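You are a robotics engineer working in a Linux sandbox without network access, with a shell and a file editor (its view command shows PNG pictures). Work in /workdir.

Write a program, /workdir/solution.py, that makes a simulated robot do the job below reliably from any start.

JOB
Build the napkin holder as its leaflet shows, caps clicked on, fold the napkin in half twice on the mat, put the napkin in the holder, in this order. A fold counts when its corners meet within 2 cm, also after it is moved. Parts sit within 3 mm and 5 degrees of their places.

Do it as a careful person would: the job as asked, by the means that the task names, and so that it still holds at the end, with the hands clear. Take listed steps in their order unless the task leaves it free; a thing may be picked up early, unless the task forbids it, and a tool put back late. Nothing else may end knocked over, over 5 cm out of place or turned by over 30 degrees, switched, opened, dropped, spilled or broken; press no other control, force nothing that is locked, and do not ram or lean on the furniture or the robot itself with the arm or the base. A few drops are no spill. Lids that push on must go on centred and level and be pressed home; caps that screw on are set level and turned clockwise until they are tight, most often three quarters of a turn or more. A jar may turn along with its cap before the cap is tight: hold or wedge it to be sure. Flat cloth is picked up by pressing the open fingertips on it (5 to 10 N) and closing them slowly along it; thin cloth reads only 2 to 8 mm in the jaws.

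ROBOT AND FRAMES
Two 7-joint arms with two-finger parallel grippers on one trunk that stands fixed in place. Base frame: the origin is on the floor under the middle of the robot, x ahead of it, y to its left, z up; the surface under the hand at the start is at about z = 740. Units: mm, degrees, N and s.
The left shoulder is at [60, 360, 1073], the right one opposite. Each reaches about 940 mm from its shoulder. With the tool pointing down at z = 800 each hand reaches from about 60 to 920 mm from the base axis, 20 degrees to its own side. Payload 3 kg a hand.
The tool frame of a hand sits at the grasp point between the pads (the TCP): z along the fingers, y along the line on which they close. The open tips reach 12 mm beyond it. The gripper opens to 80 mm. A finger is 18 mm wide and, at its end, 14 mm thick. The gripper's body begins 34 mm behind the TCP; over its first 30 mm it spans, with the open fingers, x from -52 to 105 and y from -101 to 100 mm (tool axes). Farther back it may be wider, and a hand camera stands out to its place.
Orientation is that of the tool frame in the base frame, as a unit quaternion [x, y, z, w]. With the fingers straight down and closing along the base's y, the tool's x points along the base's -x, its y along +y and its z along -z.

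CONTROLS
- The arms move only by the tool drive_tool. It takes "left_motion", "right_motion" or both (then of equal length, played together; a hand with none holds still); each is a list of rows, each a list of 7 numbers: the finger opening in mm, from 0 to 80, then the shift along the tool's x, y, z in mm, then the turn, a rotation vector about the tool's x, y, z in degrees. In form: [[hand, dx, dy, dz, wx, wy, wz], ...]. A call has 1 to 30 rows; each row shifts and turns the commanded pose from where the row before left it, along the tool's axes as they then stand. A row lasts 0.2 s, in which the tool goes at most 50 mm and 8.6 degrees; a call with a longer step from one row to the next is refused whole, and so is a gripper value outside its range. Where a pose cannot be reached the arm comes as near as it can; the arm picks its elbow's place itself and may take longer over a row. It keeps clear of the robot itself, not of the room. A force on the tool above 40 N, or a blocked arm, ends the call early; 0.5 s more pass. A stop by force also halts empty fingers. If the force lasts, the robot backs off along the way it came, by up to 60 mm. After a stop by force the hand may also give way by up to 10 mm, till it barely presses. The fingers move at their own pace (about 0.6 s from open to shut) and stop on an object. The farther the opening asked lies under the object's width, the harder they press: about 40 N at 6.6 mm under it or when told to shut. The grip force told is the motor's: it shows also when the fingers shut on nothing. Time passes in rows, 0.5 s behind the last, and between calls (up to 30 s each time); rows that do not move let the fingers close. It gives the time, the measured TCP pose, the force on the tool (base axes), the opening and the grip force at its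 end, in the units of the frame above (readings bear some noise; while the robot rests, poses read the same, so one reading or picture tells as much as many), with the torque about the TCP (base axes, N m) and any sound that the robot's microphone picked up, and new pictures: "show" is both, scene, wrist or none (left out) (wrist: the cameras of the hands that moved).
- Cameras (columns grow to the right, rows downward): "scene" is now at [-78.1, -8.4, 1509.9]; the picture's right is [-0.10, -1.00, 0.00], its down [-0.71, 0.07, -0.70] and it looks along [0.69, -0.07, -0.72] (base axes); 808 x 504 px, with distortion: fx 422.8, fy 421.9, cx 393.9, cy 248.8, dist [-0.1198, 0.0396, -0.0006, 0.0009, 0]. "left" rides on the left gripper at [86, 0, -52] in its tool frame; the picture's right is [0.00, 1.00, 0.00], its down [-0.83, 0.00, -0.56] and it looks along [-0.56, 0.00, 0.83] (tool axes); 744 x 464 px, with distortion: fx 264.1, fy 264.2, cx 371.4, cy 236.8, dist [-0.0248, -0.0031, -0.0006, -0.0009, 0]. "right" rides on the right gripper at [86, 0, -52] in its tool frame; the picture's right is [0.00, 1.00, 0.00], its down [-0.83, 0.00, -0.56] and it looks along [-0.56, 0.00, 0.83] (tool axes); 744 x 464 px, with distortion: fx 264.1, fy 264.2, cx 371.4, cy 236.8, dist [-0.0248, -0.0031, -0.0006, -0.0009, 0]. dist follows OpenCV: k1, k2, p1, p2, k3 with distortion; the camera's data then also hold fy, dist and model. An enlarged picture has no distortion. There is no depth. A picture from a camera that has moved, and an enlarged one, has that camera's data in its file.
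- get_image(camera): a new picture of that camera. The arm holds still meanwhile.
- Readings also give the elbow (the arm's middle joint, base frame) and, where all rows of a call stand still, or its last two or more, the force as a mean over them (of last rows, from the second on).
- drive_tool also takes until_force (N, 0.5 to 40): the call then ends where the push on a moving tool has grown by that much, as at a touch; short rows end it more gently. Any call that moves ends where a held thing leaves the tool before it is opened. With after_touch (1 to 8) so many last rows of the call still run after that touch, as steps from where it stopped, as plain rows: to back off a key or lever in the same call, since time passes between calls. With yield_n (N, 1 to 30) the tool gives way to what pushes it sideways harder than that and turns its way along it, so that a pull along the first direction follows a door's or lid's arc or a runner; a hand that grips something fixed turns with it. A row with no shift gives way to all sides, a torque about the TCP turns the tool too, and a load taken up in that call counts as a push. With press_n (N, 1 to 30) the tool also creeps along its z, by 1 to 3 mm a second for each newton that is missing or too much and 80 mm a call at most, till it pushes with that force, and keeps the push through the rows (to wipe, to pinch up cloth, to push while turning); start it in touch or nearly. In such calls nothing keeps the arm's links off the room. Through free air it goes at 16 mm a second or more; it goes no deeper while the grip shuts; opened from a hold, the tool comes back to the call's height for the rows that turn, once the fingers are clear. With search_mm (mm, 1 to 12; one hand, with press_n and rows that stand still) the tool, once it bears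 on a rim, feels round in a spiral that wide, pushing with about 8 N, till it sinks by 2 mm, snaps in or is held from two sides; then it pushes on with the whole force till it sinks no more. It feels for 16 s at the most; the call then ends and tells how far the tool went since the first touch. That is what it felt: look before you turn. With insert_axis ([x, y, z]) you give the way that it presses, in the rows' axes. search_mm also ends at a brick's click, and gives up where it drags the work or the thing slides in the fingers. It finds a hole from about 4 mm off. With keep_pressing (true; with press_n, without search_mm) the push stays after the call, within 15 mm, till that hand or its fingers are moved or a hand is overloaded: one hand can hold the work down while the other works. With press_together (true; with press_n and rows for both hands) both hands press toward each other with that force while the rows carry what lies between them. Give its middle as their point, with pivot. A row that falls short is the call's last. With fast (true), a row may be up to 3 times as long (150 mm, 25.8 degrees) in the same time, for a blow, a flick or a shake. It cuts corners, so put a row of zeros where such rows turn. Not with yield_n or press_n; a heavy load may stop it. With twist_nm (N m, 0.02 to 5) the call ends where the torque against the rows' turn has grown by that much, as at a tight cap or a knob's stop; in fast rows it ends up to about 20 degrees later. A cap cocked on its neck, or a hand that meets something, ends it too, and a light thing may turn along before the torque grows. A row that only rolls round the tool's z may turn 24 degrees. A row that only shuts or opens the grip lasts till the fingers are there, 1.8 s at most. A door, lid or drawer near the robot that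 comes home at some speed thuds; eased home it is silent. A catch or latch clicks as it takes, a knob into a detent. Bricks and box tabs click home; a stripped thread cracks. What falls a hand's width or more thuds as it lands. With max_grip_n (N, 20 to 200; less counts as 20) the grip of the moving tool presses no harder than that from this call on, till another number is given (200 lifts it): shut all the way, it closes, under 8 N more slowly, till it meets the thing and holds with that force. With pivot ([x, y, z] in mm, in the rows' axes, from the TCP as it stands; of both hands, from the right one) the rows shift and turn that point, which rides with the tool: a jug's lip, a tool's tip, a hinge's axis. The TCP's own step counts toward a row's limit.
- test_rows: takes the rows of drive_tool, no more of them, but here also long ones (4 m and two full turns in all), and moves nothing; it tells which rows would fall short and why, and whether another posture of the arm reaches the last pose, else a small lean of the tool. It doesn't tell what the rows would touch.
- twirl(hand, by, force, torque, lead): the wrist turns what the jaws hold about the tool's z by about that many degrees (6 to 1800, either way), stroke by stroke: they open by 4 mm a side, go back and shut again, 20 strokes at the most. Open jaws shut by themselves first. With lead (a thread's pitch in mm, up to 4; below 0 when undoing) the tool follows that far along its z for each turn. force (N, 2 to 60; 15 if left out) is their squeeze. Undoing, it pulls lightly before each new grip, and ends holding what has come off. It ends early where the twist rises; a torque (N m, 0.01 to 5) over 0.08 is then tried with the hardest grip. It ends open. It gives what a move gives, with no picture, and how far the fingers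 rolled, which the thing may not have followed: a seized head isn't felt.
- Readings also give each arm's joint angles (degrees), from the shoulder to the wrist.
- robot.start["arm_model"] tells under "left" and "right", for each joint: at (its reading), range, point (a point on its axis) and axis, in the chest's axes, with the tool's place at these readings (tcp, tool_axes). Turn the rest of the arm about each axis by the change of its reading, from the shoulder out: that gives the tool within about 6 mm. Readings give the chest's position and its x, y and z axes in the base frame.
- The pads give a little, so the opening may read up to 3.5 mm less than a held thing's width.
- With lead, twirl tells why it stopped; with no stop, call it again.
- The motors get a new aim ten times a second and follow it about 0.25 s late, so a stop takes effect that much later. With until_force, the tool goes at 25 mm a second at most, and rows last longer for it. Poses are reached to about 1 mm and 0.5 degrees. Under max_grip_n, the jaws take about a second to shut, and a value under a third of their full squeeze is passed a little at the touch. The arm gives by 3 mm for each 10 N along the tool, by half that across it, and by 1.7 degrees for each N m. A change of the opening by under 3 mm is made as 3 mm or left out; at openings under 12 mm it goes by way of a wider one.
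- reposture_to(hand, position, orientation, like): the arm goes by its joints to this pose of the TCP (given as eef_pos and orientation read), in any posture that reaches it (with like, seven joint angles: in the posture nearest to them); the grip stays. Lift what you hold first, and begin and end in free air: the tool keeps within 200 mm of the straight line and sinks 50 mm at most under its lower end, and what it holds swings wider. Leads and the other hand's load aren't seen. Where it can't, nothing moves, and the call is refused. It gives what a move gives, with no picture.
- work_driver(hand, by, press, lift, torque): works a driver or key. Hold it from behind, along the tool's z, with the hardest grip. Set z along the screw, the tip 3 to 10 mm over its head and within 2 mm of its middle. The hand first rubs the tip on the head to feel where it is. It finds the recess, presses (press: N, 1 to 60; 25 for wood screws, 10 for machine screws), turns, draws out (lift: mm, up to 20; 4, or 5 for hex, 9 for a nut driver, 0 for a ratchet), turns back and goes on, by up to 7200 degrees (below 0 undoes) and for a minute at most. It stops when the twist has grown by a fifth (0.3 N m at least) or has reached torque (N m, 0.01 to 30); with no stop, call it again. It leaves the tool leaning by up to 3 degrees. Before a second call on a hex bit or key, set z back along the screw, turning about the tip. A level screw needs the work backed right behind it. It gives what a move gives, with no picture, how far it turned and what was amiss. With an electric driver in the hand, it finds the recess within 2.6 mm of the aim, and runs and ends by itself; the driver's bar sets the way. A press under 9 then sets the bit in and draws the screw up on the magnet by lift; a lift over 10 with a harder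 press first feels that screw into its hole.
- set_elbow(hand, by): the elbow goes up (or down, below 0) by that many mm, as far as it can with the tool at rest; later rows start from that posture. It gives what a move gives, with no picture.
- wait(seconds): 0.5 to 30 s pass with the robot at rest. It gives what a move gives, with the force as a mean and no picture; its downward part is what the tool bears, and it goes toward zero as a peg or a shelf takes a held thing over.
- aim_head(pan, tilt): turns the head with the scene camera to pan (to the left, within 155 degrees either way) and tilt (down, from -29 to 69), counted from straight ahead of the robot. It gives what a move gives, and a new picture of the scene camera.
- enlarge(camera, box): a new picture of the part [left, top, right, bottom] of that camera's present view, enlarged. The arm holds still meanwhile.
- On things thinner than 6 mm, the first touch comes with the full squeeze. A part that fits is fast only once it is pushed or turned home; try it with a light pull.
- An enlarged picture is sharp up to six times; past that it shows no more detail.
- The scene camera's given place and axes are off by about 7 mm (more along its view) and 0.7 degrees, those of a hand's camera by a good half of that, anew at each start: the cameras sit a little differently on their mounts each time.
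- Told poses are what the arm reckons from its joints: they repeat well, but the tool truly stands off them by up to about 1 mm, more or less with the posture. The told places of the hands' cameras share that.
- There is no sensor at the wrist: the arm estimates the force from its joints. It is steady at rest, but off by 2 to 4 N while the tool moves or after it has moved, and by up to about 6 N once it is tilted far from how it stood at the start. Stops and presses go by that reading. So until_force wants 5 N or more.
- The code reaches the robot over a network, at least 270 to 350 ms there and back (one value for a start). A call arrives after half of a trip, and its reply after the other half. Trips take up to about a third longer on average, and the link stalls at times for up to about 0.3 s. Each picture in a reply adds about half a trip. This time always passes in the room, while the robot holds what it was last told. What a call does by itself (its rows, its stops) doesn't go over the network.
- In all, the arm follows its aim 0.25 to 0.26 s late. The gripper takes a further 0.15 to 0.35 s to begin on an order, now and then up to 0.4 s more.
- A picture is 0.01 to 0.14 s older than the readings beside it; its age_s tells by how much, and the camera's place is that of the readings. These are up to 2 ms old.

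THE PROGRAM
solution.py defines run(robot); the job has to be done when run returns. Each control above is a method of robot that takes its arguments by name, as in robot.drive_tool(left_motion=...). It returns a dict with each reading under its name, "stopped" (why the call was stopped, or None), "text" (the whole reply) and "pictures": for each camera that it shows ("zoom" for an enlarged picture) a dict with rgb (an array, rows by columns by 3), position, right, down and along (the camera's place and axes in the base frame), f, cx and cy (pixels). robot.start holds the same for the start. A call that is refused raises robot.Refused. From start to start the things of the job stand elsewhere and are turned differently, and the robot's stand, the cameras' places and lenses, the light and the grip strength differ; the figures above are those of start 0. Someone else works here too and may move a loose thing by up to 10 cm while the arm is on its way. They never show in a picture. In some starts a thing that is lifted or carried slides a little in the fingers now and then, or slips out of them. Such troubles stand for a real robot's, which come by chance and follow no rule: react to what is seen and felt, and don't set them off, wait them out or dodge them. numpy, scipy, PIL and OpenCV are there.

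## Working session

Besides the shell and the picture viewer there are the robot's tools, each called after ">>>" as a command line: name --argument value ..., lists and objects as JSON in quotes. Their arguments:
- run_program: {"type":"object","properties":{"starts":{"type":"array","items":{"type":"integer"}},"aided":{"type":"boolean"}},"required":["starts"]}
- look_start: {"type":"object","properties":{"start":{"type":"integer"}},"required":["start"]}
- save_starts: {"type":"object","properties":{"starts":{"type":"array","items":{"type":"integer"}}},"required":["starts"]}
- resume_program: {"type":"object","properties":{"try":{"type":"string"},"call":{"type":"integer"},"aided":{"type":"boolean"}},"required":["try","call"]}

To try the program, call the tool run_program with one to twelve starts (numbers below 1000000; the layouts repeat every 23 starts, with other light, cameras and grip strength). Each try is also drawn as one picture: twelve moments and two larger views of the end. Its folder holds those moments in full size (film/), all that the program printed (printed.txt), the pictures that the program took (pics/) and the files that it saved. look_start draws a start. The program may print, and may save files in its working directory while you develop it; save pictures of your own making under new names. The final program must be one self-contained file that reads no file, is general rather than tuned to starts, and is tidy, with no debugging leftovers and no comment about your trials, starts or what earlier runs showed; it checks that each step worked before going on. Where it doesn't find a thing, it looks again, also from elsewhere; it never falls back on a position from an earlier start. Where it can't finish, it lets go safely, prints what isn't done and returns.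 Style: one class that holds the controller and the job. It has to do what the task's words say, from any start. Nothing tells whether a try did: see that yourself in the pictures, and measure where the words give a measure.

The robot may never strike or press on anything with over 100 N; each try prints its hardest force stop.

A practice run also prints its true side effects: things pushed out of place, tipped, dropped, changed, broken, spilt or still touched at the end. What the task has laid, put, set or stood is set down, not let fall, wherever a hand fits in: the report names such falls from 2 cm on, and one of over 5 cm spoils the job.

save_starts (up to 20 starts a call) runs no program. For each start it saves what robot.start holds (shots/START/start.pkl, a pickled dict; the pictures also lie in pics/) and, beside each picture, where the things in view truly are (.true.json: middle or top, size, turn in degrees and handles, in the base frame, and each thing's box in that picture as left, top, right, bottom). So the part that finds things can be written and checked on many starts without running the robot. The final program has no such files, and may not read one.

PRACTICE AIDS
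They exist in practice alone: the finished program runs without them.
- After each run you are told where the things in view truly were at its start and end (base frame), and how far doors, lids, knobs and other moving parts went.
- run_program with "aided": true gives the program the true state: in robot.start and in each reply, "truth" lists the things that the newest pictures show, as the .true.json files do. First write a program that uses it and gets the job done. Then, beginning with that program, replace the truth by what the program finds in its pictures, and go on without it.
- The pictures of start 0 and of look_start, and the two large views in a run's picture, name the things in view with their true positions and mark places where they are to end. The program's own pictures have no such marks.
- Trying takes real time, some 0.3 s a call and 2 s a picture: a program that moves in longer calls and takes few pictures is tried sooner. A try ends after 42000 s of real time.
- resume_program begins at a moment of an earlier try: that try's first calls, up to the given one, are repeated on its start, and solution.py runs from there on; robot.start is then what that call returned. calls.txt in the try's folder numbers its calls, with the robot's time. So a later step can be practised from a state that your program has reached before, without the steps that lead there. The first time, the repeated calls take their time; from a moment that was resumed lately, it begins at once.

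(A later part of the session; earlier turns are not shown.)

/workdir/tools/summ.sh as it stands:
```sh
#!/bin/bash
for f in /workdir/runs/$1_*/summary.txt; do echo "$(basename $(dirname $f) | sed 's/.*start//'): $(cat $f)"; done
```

>>> run_program --starts '[69,70,71,74]' --aided true

```text
start 69: the program ran to its end; ended at 288 s after 122 calls; force stops 0; side effects: plaid napkin is still touched; picture: runs/148_start69/film.png
truly, at the start (base frame, mm): holder middle [559.0, -224.0, 768.0], turned -90.0 degrees; snowflake panel middle [542.0, -397.0, 764.0], turned -5.0 degrees; lettered panel middle [539.0, -433.0, 764.0], turned -5.0 degrees; snowflake panel middle [536.0, -469.0, 764.0], turned -5.0 degrees; lettered panel middle [533.0, -505.0, 764.0], turned -5.0 degrees; snow cap middle [799.0, -343.0, 750.0], turned -120.0 degrees; snow cap middle [808.0, -161.0, 750.0], turned -72.0 degrees; snow cap middle [744.0, -294.0, 750.0], turned -70.0 degrees; snow cap middle [723.0, -126.0, 750.0], turned 54.0 degrees; napkin middle [725.0, 180.0, 741.0], its own corners [[540.0, 328.0, 741.0], [576.0, -4.0, 741.0], [910.0, 40.0, 741.0], [874.0, 356.0, 741.0]], 98% lying open; mat top [710.0, 110.0, 740.0], turned 90.0 degrees; holder top [559.0, -224.0, 748.0], turned 90.0 degrees; panel rest middle [537.0, -451.0, 748.0], turned -95.0 degrees; long snowflake arm middle [585.0, -622.0, 746.0], turned -3.0 degrees
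truly, at the end (base frame, mm): holder middle [559.0, -224.0, 768.0], turned -90.0 degrees; snowflake panel middle [542.0, -397.0, 764.0], turned -5.0 degrees; lettered panel middle [539.0, -433.0, 764.0], turned -5.0 degrees; snowflake panel middle [536.0, -469.0, 764.0], turned -5.0 degrees; lettered panel middle [533.0, -505.0, 764.0], turned -5.0 degrees; snow cap middle [799.0, -343.0, 750.0], turned -120.0 degrees; snow cap middle [808.0, -161.0, 750.0], turned -72.0 degrees; snow cap middle [744.0, -294.0, 750.0], turned -70.0 degrees; snow cap middle [723.0, -126.0, 750.0], turned 54.0 degrees; napkin middle [410.0, -600.0, 966.0], its own corners [[353.0, -655.0, 922.0], [361.0, -648.0, 918.0], [361.0, -630.0, 919.0], [368.0, -650.0, 927.0]], 8% lying open; mat top [710.0, 110.0, 740.0], turned 90.0 degrees; holder top [559.0, -224.0, 748.0], turned 90.0 degrees; long snowflake arm middle [585.0, -622.0, 746.0], turned -3.0 degrees; panel rest middle [537.0, -451.0, 748.0], turned -95.0 degrees; long snowflake arm middle [585.0, -688.0, 746.0], turned 1.0 degrees; long snowflake arm middle [585.0, -754.0, 746.0], turned -2.0 degrees
a hand fell short of its goal
a move was stopped: stopped in row 4 (left hand): the held thing left the tool; the commanded pose is now the measured one
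the napkin isn't found
Traceback (most recent call last):
  File "solution.py", line 1632, in run
    (main if 'main' in globals() else NapkinJob.run)(job)
    ~~~~~~~~~~~~~~~~~~~~~~~~~~~~~~~~~~~~~~~~~~~~~~~~^^^^^
  File "solution.py", line 1671, in main
    job.fold_and_stow(); job.see_napkin()
    ~~~~~~~~~~~~~~~~~^^
  File "solution.py", line 1582, in fold_and_stow
    self.persist(self.stow, lambda: self.stowed, 3)
    ~~~~~~~~~~~~^^^^^^^^^^^^^^^^^^^^^^^^^^^^^^^^^^^
  File "solution.py", line 1310, in persist
    step()
    ~~~~^^
  File "solution.py", line 1574, in stow
    self.see_napkin()
    ~~~~~~~~~~~~~~~^^
  File "solution.py", line 1651, in g
    n = len(_LOG); r = f(*a, **k); job.dev.append(after(n, a, r)); return r
                       ~^^^^^^^^^
  File "solution.py", line 1341, in see_napkin
    raise Trouble("the napkin isn't found")
<run_path>.Trouble: the napkin isn't found

calls 122 time 288

start 70: the program ran to its end; ended at 302 s after 124 calls; force stops 0; side effects: plaid napkin is still touched; picture: runs/148_start70/film.png
truly, at the start (base frame, mm): holder middle [623.0, 5.0, 768.0], turned -85.0 degrees; snowflake panel middle [591.0, -191.0, 764.0], turned -7.0 degrees; lettered panel middle [587.0, -227.0, 764.0], turned -7.0 degrees; snowflake panel middle [582.0, -263.0, 764.0], turned -7.0 degrees; lettered panel middle [578.0, -299.0, 764.0], turned -7.0 degrees; snow cap middle [791.0, -140.0, 750.0], turned -171.0 degrees; snow cap middle [801.0, 12.0, 750.0], turned -178.0 degrees; snow cap middle [788.0, -36.0, 750.0], turned -100.0 degrees; snow cap middle [792.0, -245.0, 750.0], turned 100.0 degrees; napkin middle [692.0, 365.0, 741.0], its own corners [[490.0, 489.0, 741.0], [567.0, 164.0, 741.0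], [893.0, 248.0, 741.0], [818.0, 558.0, 741.0]], 98% lying open; mat top [710.0, 360.0, 740.0], turned 90.0 degrees; holder top [623.0, 5.0, 748.0], turned 95.0 degrees; panel rest middle [584.0, -245.0, 748.0], turned -97.0 degrees; long snowflake arm middle [585.0, -372.0, 746.0], turned -3.0 degrees; long snowflake arm middle [585.0, -438.0, 746.0], turned 1.0 degrees; long snowflake arm middle [735.0, -372.0, 746.0], turned 3.0 degrees
truly, at the end (base frame, mm): holder middle [623.0, 5.0, 768.0], turned -85.0 degrees; snowflake panel middle [591.0, -191.0, 764.0], turned -7.0 degrees; lettered panel middle [587.0, -227.0, 764.0], turned -7.0 degrees; snowflake panel middle [582.0, -263.0, 764.0], turned -7.0 degrees; lettered panel middle [578.0, -299.0, 764.0], turned -7.0 degrees; snow cap middle [791.0, -140.0, 750.0], turned -171.0 degrees; snow cap middle [801.0, 12.0, 750.0], turned -178.0 degrees; snow cap middle [788.0, -36.0, 750.0], turned -100.0 degrees; snow cap middle [792.0, -245.0, 750.0], turned 100.0 degrees; napkin middle [538.0, 171.0, 962.0], its own corners [[550.0, 208.0, 858.0], [543.0, 199.0, 860.0], [540.0, 187.0, 861.0], [556.0, 215.0, 870.0]], 9% lying open; mat top [710.0, 360.0, 740.0], turned 90.0 degrees; holder top [623.0, 5.0, 748.0], turned 95.0 degrees; long snowflake arm middle [585.0, -570.0, 746.0], turned 3.0 degrees; long snowflake arm middle [585.0, -504.0, 746.0], turned -2.0 degrees; long snowflake arm middle [585.0, -438.0, 746.0], turned 1.0 degrees
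a hand fell short of its goal
a move was stopped: stopped in row 4 (right hand): the held thing left the tool; the commanded pose is now the measured one
the napkin isn't found
Traceback (most recent call last):
  File "solution.py", line 1632, in run
    (main if 'main' in globals() else NapkinJob.run)(job)
    ~~~~~~~~~~~~~~~~~~~~~~~~~~~~~~~~~~~~~~~~~~~~~~~~^^^^^
  File "solution.py", line 1671, in main
    job.fold_and_stow(); job.see_napkin()
    ~~~~~~~~~~~~~~~~~^^
  File "solution.py", line 1582, in fold_and_stow
    self.persist(self.stow, lambda: self.stowed, 3)
    ~~~~~~~~~~~~^^^^^^^^^^^^^^^^^^^^^^^^^^^^^^^^^^^
  File "solution.py", line 1310, in persist
    step()
    ~~~~^^
  File "solution.py", line 1574, in stow
    self.see_napkin()
    ~~~~~~~~~~~~~~~^^
  File "solution.py", line 1651, in g
    n = len(_LOG); r = f(*a, **k); job.dev.append(after(n, a, r)); return r
                       ~^^^^^^^^^
  File "solution.py", line 1341, in see_napkin
    raise Trouble("the napkin isn't found")
<run_path>.Trouble: the napkin isn't found

calls 124 time 302

start 71: the program ran to its end; ended at 110 s after 43 calls; force stops 0; side effects: none; picture: runs/148_start71/film.png
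truly, at the start (base frame, mm): holder middle [652.0, -169.0, 768.0], turned -93.0 degrees; snowflake panel middle [558.0, -382.0, 764.0], turned 32.0 degrees; lettered panel middle [577.0, -412.0, 764.0], turned 32.0 degrees; snowflake panel middle [596.0, -442.0, 764.0], turned 32.0 degrees; lettered panel middle [616.0, -473.0, 764.0], turned 32.0 degrees; snow cap middle [818.0, -60.0, 750.0], turned 67.0 degrees; snow cap middle [816.0, -185.0, 750.0], turned -79.0 degrees; snow cap middle [755.0, -360.0, 750.0], turned 159.0 degrees; snow cap middle [797.0, -477.0, 750.0], turned 21.0 degrees; napkin middle [695.0, 201.0, 741.0], its own corners [[529.0, 369.0, 741.0], [525.0, 36.0, 741.0], [861.0, 38.0, 741.0], [864.0, 357.0, 741.0]], 98% lying open; mat top [710.0, 160.0, 740.0], turned 90.0 degrees; holder top [652.0, -169.0, 748.0], turned 87.0 degrees; panel rest middle [587.0, -427.0, 748.0], turned -58.0 degrees; long snowflake arm middle [585.0, -572.0, 746.0], turned -3.0 degrees; long snowflake arm middle [585.0, -638.0, 746.0], turned 1.0 degrees
truly, at the end (base frame, mm): holder middle [652.0, -169.0, 768.0], turned -93.0 degrees; snowflake panel middle [558.0, -382.0, 764.0], turned 32.0 degrees; snowflake panel middle [596.0, -442.0, 764.0], turned 32.0 degrees; lettered panel middle [616.0, -473.0, 764.0], turned 32.0 degrees; snow cap middle [818.0, -60.0, 750.0], turned 67.0 degrees; snow cap middle [755.0, -360.0, 750.0], turned 159.0 degrees; napkin middle [626.0, 163.0, 741.0], its own corners [[776.0, 275.0, 742.0], [447.0, 212.0, 741.0], [448.0, 206.0, 741.0], [771.0, 269.0, 741.0]], 52% lying open; mat top [710.0, 160.0, 740.0], turned 90.0 degrees; holder top [652.0, -169.0, 748.0], turned 87.0 degrees
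a move was stopped: stopped in row 1 (left hand): the arm was blocked (forearm on the other arm); the commanded pose is now the measured one
lse NapkinJob.run)(job)
    ~~~~~~~~~~~~~~~~~~~~~~~~~~~~~~~~~~~~~~~~~~~~~~~~^^^^^
  File "solution.py", line 1671, in main
    job.fold_and_stow(); job.see_napkin()
    ~~~~~~~~~~~~~~~~~^^
  File "solution.py", line 1581, in fold_and_stow
    self.persist(self.fold, lambda: self.folds == 2, 6)
    ~~~~~~~~~~~~^^^^^^^^^^^^^^^^^^^^^^^^^^^^^^^^^^^^^^^
  File "solution.py", line 1316, in persist
    self.rise(HANDS, TRAVEL)
    ~~~~~~~~~^^^^^^^^^^^^^^^
  File "solution.py", line 890, in rise
    self.move({hand: [raised(self.pose(hand), z)] for hand in low}, step=15)
    ~~~~~~~~~^^^^^^^^^^^^^^^^^^^^^^^^^^^^^^^^^^^^^^^^^^^^^^^^^^^^^^^^^^^^^^^
  File "solution.py", line 862, in move
    raise Trouble(f'a move was stopped: {stopped}')
<run_path>.Trouble: a move was stopped: stopped in row 2 (left hand): the arm was blocked (forearm on the other arm); the commanded pose is now the measured one

calls 43 time 110

start 74: the program ran to its end; ended at 271 s after 106 calls; force stops 0; side effects: none; picture: runs/148_start74/film.png
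truly, at the start (base frame, mm): holder middle [647.0, -97.0, 768.0], turned -84.0 degrees; snowflake panel middle [649.0, -290.0, 764.0], turned -9.0 degrees; lettered panel middle [643.0, -326.0, 764.0], turned -9.0 degrees; snowflake panel middle [638.0, -361.0, 764.0], turned -9.0 degrees; lettered panel middle [632.0, -397.0, 764.0], turned -9.0 degrees; snow cap middle [814.0, -24.0, 750.0], turned -109.0 degrees; snow cap middle [816.0, 42.0, 750.0], turned -106.0 degrees; snow cap middle [813.0, -125.0, 750.0], turned -93.0 degrees; snow cap middle [798.0, -356.0, 750.0], turned 149.0 degrees; napkin middle [652.0, 278.0, 741.0], its own corners [[496.0, 456.0, 741.0], [472.0, 123.0, 741.0], [808.0, 105.0, 741.0], [831.0, 424.0, 741.0]], 98% lying open; mat top [710.0, 260.0, 740.0], turned 90.0 degrees; holder top [647.0, -97.0, 748.0], turned 96.0 degrees; panel rest middle [640.0, -344.0, 748.0], turned -99.0 degrees; long snowflake arm middle [585.0, -472.0, 746.0], turned -3.0 degrees
truly, at the end (base frame, mm): holder middle [647.0, -97.0, 768.0], turned -84.0 degrees; snowflake panel middle [649.0, -290.0, 764.0], turned -9.0 degrees; lettered panel middle [643.0, -326.0, 764.0], turned -9.0 degrees; snowflake panel middle [638.0, -361.0, 764.0], turned -9.0 degrees; lettered panel middle [632.0, -397.0, 764.0], turned -9.0 degrees; snow cap middle [814.0, -24.0, 750.0], turned -109.0 degrees; snow cap middle [816.0, 42.0, 750.0], turned -106.0 degrees; snow cap middle [813.0, -125.0, 750.0], turned -93.0 degrees; snow cap middle [798.0, -356.0, 750.0], turned 149.0 degrees; napkin middle [671.0, 250.0, 751.0], its own corners [[704.0, 158.0, 744.0], [717.0, 173.0, 742.0], [701.0, 148.0, 748.0], [743.0, 199.0, 743.0]], 19% lying open; mat top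 [710.0, 260.0, 740.0], turned 90.0 degrees; star ornament pack middle [550.0, 760.0, 778.0], turned -90.0 degrees
the napkin's edge isn't where it was
the napkin's edge isn't where it was
the napkin's edge isn't where it was
^^^^^
  File "solution.py", line 1671, in main
    job.fold_and_stow(); job.see_napkin()
    ~~~~~~~~~~~~~~~~~^^
  File "solution.py", line 1582, in fold_and_stow
    self.persist(self.stow, lambda: self.stowed, 3)
    ~~~~~~~~~~~~^^^^^^^^^^^^^^^^^^^^^^^^^^^^^^^^^^^
  File "solution.py", line 1310, in persist
    step()
    ~~~~^^
  File "solution.py", line 1575, in stow
    grip, half = self.take_crease()
                 ~~~~~~~~~~~~~~~~^^
  File "solution.py", line 1651, in g
    n = len(_LOG); r = f(*a, **k); job.dev.append(after(n, a, r)); return r
                       ~^^^^^^^^^
  File "solution.py", line 1531, in take_crease
    grip, half = self.fit_to_edges(grip, half)
                 ~~~~~~~~~~~~~~~~~^^^^^^^^^^^^
  File "solution.py", line 1496, in fit_to_edges
    raise Trouble("the napkin's edge isn't where it was")
<run_path>.Trouble: the napkin's edge isn't where it was

calls 106 time 270
```

```bash
cd /workdir && tools/summ.sh 148
```

```text
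69: drag pinch@32 w2.2/2.2 LAID[1,y-10] e3/6 top7 see(1.00 168x336x167x329) drag arch50 pinch@63 w4.2/4.5 LAID[1,y0] e16/18 top18 see(0.98 168x170x164x168) take@83 w4.5/4.2 !a hand fell short of its goal#96 !a move was stopped: stopped in row 4 (le#97 !the napkin isn't found#122
70: drag pinch@32 w2.3/2.2 LAID[1,y-10] e2/6 top3 see(1.00 168x335x168x330) drag arch45 pinch@64 w4.1/3.8 LAID[1,y-10] e15/19 top18 see(1.00 168x170x164x165) take@83 w4.0/4.0 !a hand fell short of its goal#97 !a move was stopped: stopped in row 4 (ri#98 !the napkin isn't found#124
71: pinch@20 w2.1/2.1 LAID[-1,y-20] e6/8 top13 see(0.88 175x326x167x336) !a move was stopped: stopped in row 1 (le#42 !a move was stopped: stopped in row 2 (le#43
74: pinch@21 w2.3/2.3 LAID[1,y-10] e33/36 top9 see(0.98 168x336x163x326) drag arch57 pinch@54 w4.0/2.6 LAID[1,y-29] e56/66 top38 see(0.72 203x203x167x83) !the napkin's edge isn't where it was#79 !the napkin's edge isn't where it was#93 !the napkin's edge isn't where it was#106
```

```bash
cd /workdir && wc -l src/*.py && cat src/00_head.py src/10_geo.py src/28_arm.py src/30_job.py
```

```text
   37 src/00_head.py
  126 src/10_geo.py
   91 src/20_cam.py
  232 src/25_models.py
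  186 src/27_find.py
  127 src/28_arm.py
  324 src/30_job.py
  198 src/32_build.py
  261 src/34_napkin.py
   12 src/39_run.py
 1594 total
"""Builds the napkin holder, folds the napkin twice on the mat and lays it in the holder."""
import functools
import itertools
from collections import namedtuple

import cv2
import numpy as np
from scipy import ndimage
from scipy.spatial.transform import Rotation

HANDS = ('left', 'right')
SIDE = {'left': 1, 'right': -1}
DOWN = np.diag([-1.0, 1.0, -1.0])
TABLE, TABLE_FRONT, MAT_HALF = 740.0, 285.0, 205.0

# The kit, in mm. Heights count from the underside of each part.
BASE_HALF, FLOOR, POST_AT, POST_HALF, POST_TOP, PEG_TOP = 123.0, 8.0, 110.1, 12.0, 48.0, 56.0
PANEL_HALF, PANEL_THICK, PANEL_HIGH, RACK_FLOOR = 103.0, 6.0, 39.0, 4.0
CAP_RADIUS, CAP_SIDE, CAP_HIGH = 10.8, 11.0, 20.0

# Colours as (log R/B, log G*G/(R*B)), once the camera's cast is taken out.
COLOURS = {'table': (-0.09, 0.31), 'wood': (0.61, 0.17), 'mat': (0.60, -0.08),
           'blue': (-0.27, 0.13), 'white': (0.05, 0.01), 'check': (-0.18, -0.09)}

# The arms: limits of reach and wrist turn, and heights of the TCP.
MOST_STRETCH, MOST_TWIST = 705.0, 146.0
TRAVEL, HOVER = 900.0, 835.0

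# The napkin is pinched this far inside its sides. Its open side is pinched at the very edge, for only there do the
# fingertips take the lower layers along; that inset depends on the number of folds.
INSET, OPEN_INSETS = 17.0, (17.0, -3.0, 2.0)

# The hands lay the hanging napkin down along a path of (ahead, height). It starts shallow, so that the free edges
# trail instead of tucking under; in the holder they trail over the far wall. The cloth then covers SPAN ahead.
MAT_PATH = ((225, 182), (160, 148), (95, 92), (34, 32), (0, 20))
HOLDER_PATH = ((210, 190), (160, 166), (115, 128), (75, 84), (32, 44), (0, 30))
SPAN = (-15, 152)


# ---------------------------------------------------------------- geometry

def vec(*values):
    return np.array(values, float)


def at(point, z):
    """The place above or below a point at height z."""
    return vec(point[0], point[1], z)


def norm(v):
    return np.sqrt(np.square(v).sum(-1))


def unit(v):
    return v / np.maximum(norm(v), 1e-9)[..., None]


def heading(degrees):
    """The level unit vector that points at this angle."""
    return vec(np.cos(np.radians(degrees)), np.sin(np.radians(degrees)), 0)


def bearing(v):
    return np.degrees(np.arctan2(v[1], v[0]))


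def wrap(degrees, period=360):
    return (degrees + period / 2) % period - period / 2


def turn(rotvec):
    return cv2.Rodrigues(np.radians(vec(*rotvec)))[0]


def rotvec_of(axes):
    return np.degrees(Rotation.from_matrix(axes).as_rotvec())


def spin(degrees):
    c, s, _ = heading(degrees)
    return np.array([[c, -s, 0], [s, c, 0], [0, 0, 1]])


def frame(origin, axes=np.eye(3)):
    """A 4 x 4 pose."""
    pose = np.eye(4)
    pose[:3, :3], pose[:3, 3] = axes, origin
    return pose


def inverse(pose):
    return frame(-pose[:3, :3].T @ pose[:3, 3], pose[:3, :3].T)


def apply(pose, points):
    return np.asarray(points, float) @ pose[:3, :3].T + pose[:3, 3]


def nudged(pose, step):
    """The pose, shifted by step[:3] and turned by step[3:] in its own axes."""
    return pose @ frame(step[:3], turn(step[3:]))


def yaw_of(pose):
    return bearing(pose[:, 0])


def tool(point, yaw, lean=0.0, toward=0.0):
    """A tool pose with the fingers down. At yaw 0 the camera is on the robot's side;
    the fingers lean by `lean` degrees toward the bearing `toward`."""
    return frame(point, turn(lean * heading(toward - 90)) @ spin(yaw) @ DOWN)


def yaw_and_lean(pose):
    """Splits a tool pose's orientation into its yaw and the rotation vector of its lean."""
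    axis = vec(pose[1, 2], -pose[0, 2], 0)
    lean = unit(axis) * np.degrees(np.arctan2(norm(axis), -pose[2, 2]))
    return yaw_of(turn(-lean) @ pose[:3, :3] @ DOWN), lean


def shifted(pose, shift):
    return frame(pose[:3, 3] + shift, pose[:3, :3])


def raised(pose, z):
    return frame(at(pose[:3, 3], z), pose[:3, :3])


def slide(middle, shift, angle):
    """Motions that shift a thing and turn it about its middle, from none to the whole in eight steps."""
    return [frame(middle + shift * t, spin(angle * t)) @ frame(-middle) for t in np.linspace(0, 1, 9)]


def box(pose, x, y, z):
    """A box that spans these intervals in the given frame: its middle's pose and half sizes."""
    spans = np.array([x, y, z], float)
    return pose @ frame(spans.mean(1)), np.abs(spans[:, 1] - spans[:, 0]) / 2


def moved_boxes(pose, boxes):
    return [(pose @ middle, half) for middle, half in boxes]


def distance_to_boxes(boxes, points):
    """Signed distance from each point to the nearest box."""
    nearest = np.full(len(points), np.inf)
    for middle, half in boxes:
        excess = np.abs((points - middle[:3, 3]) @ middle[:3, :3]) - half
        nearest = np.minimum(nearest, norm(np.maximum(excess, 0)) + np.minimum(excess.max(1), 0))
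    return nearest


def hidden(boxes, eye, points):
    """Whether a box stands between the eye and each point."""
    blocked = np.zeros(len(points), bool)
    for middle, half in boxes:
        start = (eye - middle[:3, 3]) @ middle[:3, :3]
        ray = (points - eye) @ middle[:3, :3] + 1e-9
        one, other = (-half - start) / ray, (half - start) / ray
        enter, leave = np.minimum(one, other).max(1), np.maximum(one, other).min(1)
        blocked |= (enter < leave) & (enter < 1) & (leave > 0)
    return blocked


# ---------------------------------------------------------------- the arms

def shoulder(hand):
    return vec(60, 360 * SIDE[hand], 1073)


def stretch(hand, pose):
    """The distance from the shoulder to the wrist joint with the tool at this pose."""
    fingers = pose[:3, 2]
    back = shoulder(hand) - pose[:3, 3] + 207 * fingers
    return norm(back - 88 * unit(back - (back @ fingers) * fingers))


def twist(hand, pose):
    """How far the wrist's last joint is from the middle of its range at this pose."""
    return wrap(SIDE[hand] * (yaw_and_lean(pose)[0] - bearing(pose[:3, 3] - shoulder(hand))) + 45)


def strain(hand, pose):
    """A cost that grows as the arm nears its limits."""
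    length, turned = stretch(hand, pose), abs(twist(hand, pose))
    if length > MOST_STRETCH or turned > MOST_TWIST:
        return np.inf
    return (max(0, length - 660) / 12) ** 2 + (max(0, turned - 100) / 20) ** 2 + length / 500


def within_reach(hand, pose):
    """The pose, drawn in toward the shoulder as far as needed."""
    while stretch(hand, pose) > MOST_STRETCH - 15:
        pose = shifted(pose, 5 * unit(at(shoulder(hand) - pose[:3, 3], 0)))
    return pose


def leaning(hand, point, yaw):
    """The tool at this point and yaw, leaning no more than the arm needs to reach it."""
    toward = bearing(point - shoulder(hand))
    return next((pose for pose in (tool(point, yaw, lean, toward) for lean in range(30))
                 if stretch(hand, pose) < MOST_STRETCH - 8), tool(point, yaw, 30, toward))


def way_point(hand, pose):
    """A pose as seven numbers that can be blended: position, yaw within the wrist's range, lean."""
    yaw = bearing(pose[:3, 3] - shoulder(hand)) + SIDE[hand] * (twist(hand, pose) - 45)
    return np.r_[pose[:3, 3], yaw, yaw_and_lean(pose)[1]]


def motion_rows(points, openings):
    """The rows of drive_tool that lead through these way points."""
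    poses = [frame(p[:3], turn(p[4:]) @ spin(p[3]) @ DOWN) for p in points]
    steps = [inverse(a) @ b for a, b in zip(poses, poses[1:])]
    return [np.r_[opening, step[:3, 3], rotvec_of(step[:3, :3])].tolist() for opening, step in zip(openings, steps)]


def misfit(one, other):
    """Distance and angle between two poses."""
    step = inverse(one) @ other
    return norm(step[:3, 3]), norm(rotvec_of(step[:3, :3]))


def surface_points(boxes):
    points = [np.zeros((0, 3))]
    for middle, half in boxes:
        axes = [np.linspace(-h, h, 2 + int(h / 4)) for h in half]
        grid = np.stack(np.meshgrid(*axes), -1).reshape(-1, 3)
        points.append(apply(middle, grid[(np.abs(grid) > half - 1e-6).any(1)]))
    return np.concatenate(points)


@functools.lru_cache(maxsize=None)
def room_around_hand(opening):
    """The distance to the hand on a 4 mm grid in the tool's frame, and where that grid begins."""
    grid = np.stack(np.mgrid[-80:133:4, -128:129:4, -260:41:4], -1)
    return distance_to_boxes(hand_boxes(opening), grid.reshape(-1, 3)).reshape(grid.shape[:3]), grid[0, 0, 0]


def crowding(pose, opening, obstacles):
    """A cost that grows as the hand at this pose nears the obstacles."""
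    distances, origin = room_around_hand(opening)
    room = ndimage.map_coordinates(distances, ((apply(inverse(pose), obstacles) - origin) / 4).T, order=1, cval=99).min(initial=99)
    return np.inf if room < 2 else (max(0, 14 - room) / 3) ** 2


def cheapest(options, extra_cost, enough=12):
    """Of (cost, option) pairs, the one that costs least with its extra cost. That is only worked out
    where it can matter, and only till there are enough workable options."""
    best = (np.inf, None)
    for cost, option in sorted(options, key=lambda pair: pair[0]):
        if cost >= best[0] or not enough:
            break
        cost += extra_cost(option)
        enough -= cost < np.inf
        best = min(best, (cost, option), key=lambda pair: pair[0])
    return best


def hand_pair(grip, half, height, ahead=0.0, pitch=0.0):
    """The tools on either side of a frame on the table, with their cameras outward. A pitch lowers the fingers
    that are ahead; a tool that has to lean stands higher."""
    poses = {}
    for hand in HANDS:
        pose = leaning(hand, apply(grip, (ahead, SIDE[hand] * half, height)), yaw_of(grip) - 90 * SIDE[hand])
        lift = 0.4 * norm(yaw_and_lean(pose)[1]) * (height < 50)
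        poses[hand] = frame(pose[:3, 3] + (0, 0, lift), turn(pitch * grip[:3, 1]) @ pose[:3, :3])
    return poses


def pair_distance(grip, half, ahead=0.0):
    """How far from its shoulder the farther hand of such a pair is."""
    return max(norm((apply(grip, (ahead, SIDE[hand] * half, 0)) - shoulder(hand))[:2]) for hand in HANDS)


def pair_cost(poses, opening, obstacles):
    return sum(crowding(pose, opening, obstacles) + strain(hand, pose) / 10 + (norm(yaw_and_lean(pose)[1]) / 12) ** 2
               for hand, pose in poses.items())


def path_cost(release, way, half, path, obstacles):
    """The cost of the worst station as a pair of hands lays the napkin down and opens."""
    return max(pair_cost(hand_pair(release, half, height, way * ahead), 4 if ahead else 46, obstacles) for ahead, height in path)


def cloth_outline(release, way, half, far=SPAN[1]):
    """About where the napkin lies once it is released."""
    corners = ((SPAN[0], -1), (far, -1), (far, 1), (SPAN[0], 1))
    return apply(release, [(way * ahead, way * side * (half + INSET), 0) for ahead, side in corners])


# ---------------------------------------------------------------- the job

class Trouble(Exception):
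    """A step didn't work."""


class Misfit(Trouble):
    """A part is still held, but doesn't sit in the fingers as it should or doesn't go in."""


class NapkinJob:
    def __init__(self, robot):
        self.robot = robot
        self.reading = dict(robot.start)
        self.grip = dict.fromkeys(HANDS, 80.0)
        self.mount = {}
        self.cast = dict.fromkeys(HANDS + ('scene',), np.zeros(2))
        self.holder = self.leaflet = self.rack = self.mat = self.napkin = None
        self.seated, self.capped = set(), set()
        self.loose_panels, self.loose_caps = [], []
        self.folds, self.stowed = 0, False
        self.crease = self.open_side = np.zeros(3)

    # ------------------------------------------------------------ moving

    def call(self, control, **arguments):
        reply = getattr(self.robot, control)(**arguments)
        self.reading.update(reply)
        return reply

    def pose(self, hand):
        return frame(self.reading[hand + '_eef_pos'], Rotation.from_quat(self.reading[hand + '_orientation']).as_matrix())

    def width(self, hand):
        return self.reading[hand + '_width']

    def drive(self, ways, step=40.0, opening=None, **options):
        """Moves the hands in step with each other through their lists of poses, and the jaws to `opening` meanwhile."""
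        points = {hand: [way_point(hand, self.pose(hand))] for hand in ways}
        count = 0
        for goals in zip(*ways.values()):
            legs = {hand: way_point(hand, goal) - points[hand][-1] for hand, goal in zip(ways, goals)}
            rows = 1 + int(max(max(norm(leg[:3]) / step, (abs(leg[3]) + norm(leg[4:])) / 8) for leg in legs.values()))
            for hand, leg in legs.items():
                points[hand] += [points[hand][-1] + leg * k / rows for k in range(1, rows + 1)]
            count += rows
        openings = {hand: np.linspace(self.grip[hand], self.grip[hand] if opening is None else opening, count + 1)[1:] for hand in ways}
        self.grip.update({hand: float(openings[hand][-1]) for hand in ways})
        for first in range(0, count, 30):
            motions = {hand + '_motion': motion_rows(points[hand][first:first + 31], openings[hand][first:]) for hand in ways}
            reply = self.call('drive_tool', **motions, **options)
            if reply['stopped']:
                break
        return reply

    def move(self, ways, step=40.0, tolerance=4.0, **options):
        """Like drive, but the hands have to get there."""
        for _ in range(3):
            stopped = self.drive(ways, step, **options)['stopped']
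            if stopped:
                raise Trouble(f'a move was stopped: {stopped}')
            ways = {hand: way[-1:] for hand, way in ways.items()}
            distance, angle = np.max([misfit(self.pose(hand), way[0]) for hand, way in ways.items()], axis=0)
            if distance < tolerance and angle < tolerance:
                return
        if distance > tolerance + 4 or angle > tolerance + 2:
            raise Trouble('a hand fell short of its goal')

    def travel(self, goals, **options):
        """Takes the hands up, across and down to their goals."""
        ways = {}
        for hand, goal in goals.items():
            start = self.pose(hand)
            low = TRAVEL if norm(start[:2, 3] - goal[:2, 3]) > 30 or misfit(start, goal)[1] > 10 else 0
            ways[hand] = [raised(start, max(start[2, 3], low)), raised(goal, max(goal[2, 3], low)), goal]
        self.move(ways, **options)

    def hold_still(self, hands, rows=1, **options):
        return self.call('drive_tool', **{hand + '_motion': [[self.grip[hand]] + [0] * 6] * rows for hand in hands}, **options)

    def set_grip(self, hands, opening):
        self.grip.update(dict.fromkeys(hands, float(opening)))
        self.hold_still(hands, 2)

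    def rise(self, hands, z=HOVER):
        """Draws the hands straight up, slowly at first."""
        low = [hand for hand in hands if self.pose(hand)[2, 3] < z - 5]
        if low:
            self.move({hand: [raised(self.pose(hand), z)] for hand in low}, step=15)

    def park(self, *hands):
        rests = {hand: tool((380, 600 * SIDE[hand], 1080), 0) for hand in hands}
        away = {hand: rest for hand, rest in rests.items() if misfit(self.pose(hand), rest)[0] > 20}
        if away:
            self.travel(away)

    def make_room_for(self, hand):
        self.park(*(other for other in HANDS if other != hand))

    # ------------------------------------------------------------ looking

    def look(self, camera):
        picture = self.call('get_image', camera=camera)['pictures'][camera]
        tint = tints(picture['rgb'])
        self.cast[camera] = colour_cast(tint, self.cast[camera])
        tint[..., :2] -= self.cast[camera]
        view = dict(picture, tint=tint, smooth=cv2.GaussianBlur(np.float32(picture['rgb']), (0, 0), 0.6),
                    camera=nudged(camera_pose(picture), self.mount.get(camera, np.zeros(6))),
                    covered=np.zeros(tint.shape[:2], np.float32))
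        if camera == 'scene':
            return view
        view.update(tool=self.pose(camera), opening=self.width(camera))
        view = masked(view, moved_boxes(view['tool'], grown(hand_boxes(0)[6:7], 4)))
        view['body'] = view['covered']
        return masked(view, moved_boxes(view['tool'], grown(finger_boxes(view['opening']), 4)))

    def views(self, hand, point, yaw=0.0, heights=(930, 1060)):
        """Views of a place from above, then from higher up and from either side."""
        self.make_room_for(hand)
        for aside, z in [(0, z) for z in heights] + [(130, heights[-1]), (-130, heights[-1])]:
            place = at(point, z) + spin(yaw) @ (0.3 * (865 - z), aside, 0)
            self.travel({hand: within_reach(hand, tool(place, yaw))})
            yield self.look(hand)

    def overviews(self):
        """Views of the table from the head, with the hands out of the way."""
        self.park(*HANDS)
        for pan, tilt in ((0, 47), (-22, 50), (22, 50), (0, 60)):
            self.call('aim_head', pan=pan, tilt=tilt)
            yield self.look('scene')

    def track_holder(self, view, spans=(8, 8, 2, 2)):
        """The holder's pose in this view if it is about where it was, else None."""
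        pose, support = track(view, holder_outline(self.seated, self.capped), self.holder, spans, tilt=0.3)
        if support < 0.72:
            return None
        self.holder = levelled(pose, TABLE)
        return frame(pose[:3, 3], self.holder[:3, :3])

    def spot_holder(self, view):
        """Takes the holder's rough place from a view that shows it anywhere."""
        rough = find_holder(view)
        if rough is not None:
            before = 0 if self.holder is None else yaw_of(self.holder)
            self.holder = frame(rough[:3, 3], spin(before + wrap(yaw_of(rough) - before, 90)))
        return rough is not None

    def measure_holder(self, hand):
        """Looks at the holder from above; the first time, this also calibrates the hand's camera."""
        self.make_room_for(hand)
        for attempt in range(5):
            if self.holder is None or attempt in (2, 4):
                if not any(self.spot_holder(view) for view in self.overviews()):
                    break
            yaw = wrap(yaw_of(self.holder), 90)
            view = next(self.views(hand, self.holder[:3, 3], yaw, heights=(930 if attempt != 1 else 1000,)))
            if hand in self.mount and self.track_holder(view) is not None:
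                return view
            if not self.spot_holder(view):
                continue
            if hand in self.mount:
                if self.track_holder(view, (20, 20, 2, 4)) is not None:
                    return view
                continue
            mount, pose, support = calibrate(view, self.holder, holder_outline(self.seated, self.capped))
            if support > 0.75 and norm(pose[:2, 3] - view['tool'][:2, 3]) < 180:
                self.mount[hand], self.holder = mount, levelled(pose, TABLE)
                return dict(view, camera=nudged(view['camera'], mount))
        raise Trouble("the holder isn't found")

    def built_boxes(self):
        """The holder with what is on it so far."""
        parts = [panel_box(slot_frame(side)) for side in self.seated] + [cap_box(cap_frame(k)) for k in self.capped]
        return moved_boxes(self.holder, holder_boxes() + parts)

    def obstacles(self, but=None):
        """Points on everything that the hands have to keep clear of."""
        boxes = self.built_boxes()
        boxes += [panel_box(pose) for _, pose in self.loose_panels if pose is not but]
        boxes += [cap_box(pose) for pose in self.loose_caps if pose is not but]
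        if self.leaflet is not None:
            boxes.append(box(self.leaflet @ frame((-3, 0, 0), turn((0, 27, 0))), (0, 1), (-500, 400), (0, 200)))
        return surface_points(boxes)

    def survey(self):
        """Finds the holder, which way its grain runs, and the leaflet that stands behind it."""
        for hand in HANDS:
            view = self.measure_holder(hand)
        if not grain_runs_along_x(view, self.holder):
            self.holder = self.holder @ frame((0, 0, 0), spin(90))
        self.see_caps()

    def see_panels(self, view):
        """Lists the panels that stand in the rack, as this view shows them."""
        view = masked(view, grown(self.built_boxes(), 3))
        found = []
        for colour in ('blue', 'white'):
            for rough in find_panels(view, colour, view['tool'][:2, 3], 260)[:5]:
                pose, support = track(view, panel_outline(), rough, (8, 3, 1, 2))
                if support > 0.85 and panel_colour(view, pose) == colour:
                    found.append((colour, levelled(pose, TABLE + RACK_FLOOR)))
        self.loose_panels = found

    def find_panel(self, colour):
        """Looks for a panel of this colour: in the rack, and for the rack if that is not yet known."""
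        for attempt in range(2):
            if self.rack is None or attempt:
                near = self.holder[:2, 3] - (0, 200)
                spotted = (find_panels(masked(view, grown(self.built_boxes(), 25)), colour, near, (250, 300))
                           for view in self.overviews())
                self.rack = next((poses[0][:3, 3] for poses in spotted if poses), at(near, TABLE))
            for view in self.views('right', self.rack, heights=(910, 1000)):
                self.see_panels(view)
                if any(name == colour for name, _ in self.loose_panels):
                    self.rack = np.mean([pose[:3, 3] for _, pose in self.loose_panels], axis=0)
                    return
        raise Trouble(f'no {colour} panel is found')

    def caps_in(self, view, middle, half):
        """The caps that stand on the table in this part of a view."""
        view = masked(view, grown(self.built_boxes(), 1))
        found = []
        for rough in find_caps(view, middle, half):
            pose, support = track(view, cap_outline, rough, (6, 6, 0.3, 0))
            pose = frame(at(pose[:3, 3], TABLE))
            found.append((support + stands_out_white(view, pose), pose))
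        return distinct([pose for score, pose in sorted(found, key=lambda pair: -pair[0]) if score > 1.62], 15)

    def see_caps(self):
        """Lists the loose caps, and notes where the leaflet stands."""
        middle, wanted = self.holder[:3, 3] + (130, 0, 0), 4 - len(self.capped)
        self.loose_caps = []
        for view in self.views('right', middle, heights=(950, 1040)):
            leaflet = find_leaflet(view, middle)
            self.leaflet = self.leaflet if leaflet is None else leaflet
            self.loose_caps = distinct(self.loose_caps + self.caps_in(view, middle[:2] - (50, 0), (280, 400)), 15)[:wanted]
            if len(self.loose_caps) == wanted and self.leaflet is not None:
                return

    # ------------------------------------------------------------ handling parts

    def pick(self, hand, part, locate, grasp, opening, widths):
        """Takes the part that stands at this pose. `locate(view, pose)` gives its pose in a close view,
        `grasp` is the tool's pose on the part, and `widths` what the jaws should then read."""
        self.make_room_for(hand)
        self.grip[hand] = float(opening)
        for _ in range(4):
            self.travel({hand: raised(part @ grasp, HOVER)})
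            part = locate(self.look(hand), part)
            if misfit(self.pose(hand), raised(part @ grasp, HOVER))[0] < 6:
                break
        else:
            raise Trouble("the part doesn't stay where it is")
        goal = part @ grasp
        self.move({hand: [raised(goal, 822)]}, step=10, tolerance=1.5)
        self.move({hand: [goal]}, step=10, tolerance=1.5, until_force=9)
        held = inverse(self.pose(hand)) @ part
        self.take(hand, widths)
        return held

    def take(self, hand, widths):
        """Shuts the jaws on a part that should read between these widths, and lifts it."""
        opening = self.grip[hand]
        self.set_grip([hand], 0)
        if not widths[0] < self.width(hand) < widths[1]:
            self.set_grip([hand], opening)
            raise Trouble('the jaws missed the part')
        self.rise([hand], 850)

    def set_down(self, hand, held, yaw, force):
        """Lowers the held part, turned to this yaw, till it bears on the middle of the holder's floor."""
        self.rise([hand], TRAVEL)
        for attempt in range(3):
            goal = frame(at(self.holder[:3, 3], TABLE + FLOOR), spin(yaw)) @ inverse(held)
            self.travel({hand: shifted(goal, (0, 0, 100))})
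            before = self.holder
            if self.track_holder(self.look(hand)) is None:
                self.measure_holder(hand)
            if misfit(before, self.holder)[0] < 10:
                break
        self.move({hand: [shifted(goal, (0, 0, 45))]}, step=15)
        self.drive({hand: [shifted(goal, (0, 0, -8))]}, step=3, until_force=force)
        return goal @ held

    def line_up(self, hand, held, shape, locate_held, above):
        """Brings the held part to the pose `above` on the holder, by pictures that show both.
        Returns the part's pose in the hand and the holder's pose as the last picture shows it."""
        hover = 30
        for _ in range(10):
            self.travel({hand: shifted(self.holder @ above, (0, 0, hover)) @ inverse(held)}, step=40 if hover else 12)
            view = self.look(hand)
            held = inverse(view['tool']) @ locate_held(view, view['tool'] @ held)
            holder = self.track_holder(masked(view, grown([shape(view['tool'] @ held)], 1)))
            if holder is None:
                self.rise([hand], TRAVEL)
                self.measure_holder(hand)
                hover = 30
            elif hover:
                hover = 0
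            else:
                return held, holder
        raise Misfit("the part can't be lined up with the holder")

    def settle(self, hand, goal, tolerance):
        """Corrects the tool till it stands this close to the goal, sideways."""
        for _ in range(6):
            if norm(self.pose(hand)[:2, 3] - goal[:2, 3]) < tolerance:
                break
            self.drive({hand: [goal]}, step=10)

    def loosen(self, hand, opening):
        """Takes the load off the tool, then opens the jaws."""
        for _ in range(4):
            push = self.reading[hand + '_contact_force'][2]
            if push < 5:
                break
            self.drive({hand: [shifted(self.pose(hand), (0, 0, 0.3 * push))]}, step=2)
        self.set_grip([hand], opening)

    def let_go(self, hand, opening):
        self.loosen(hand, opening)
        self.rise([hand], 850)
```

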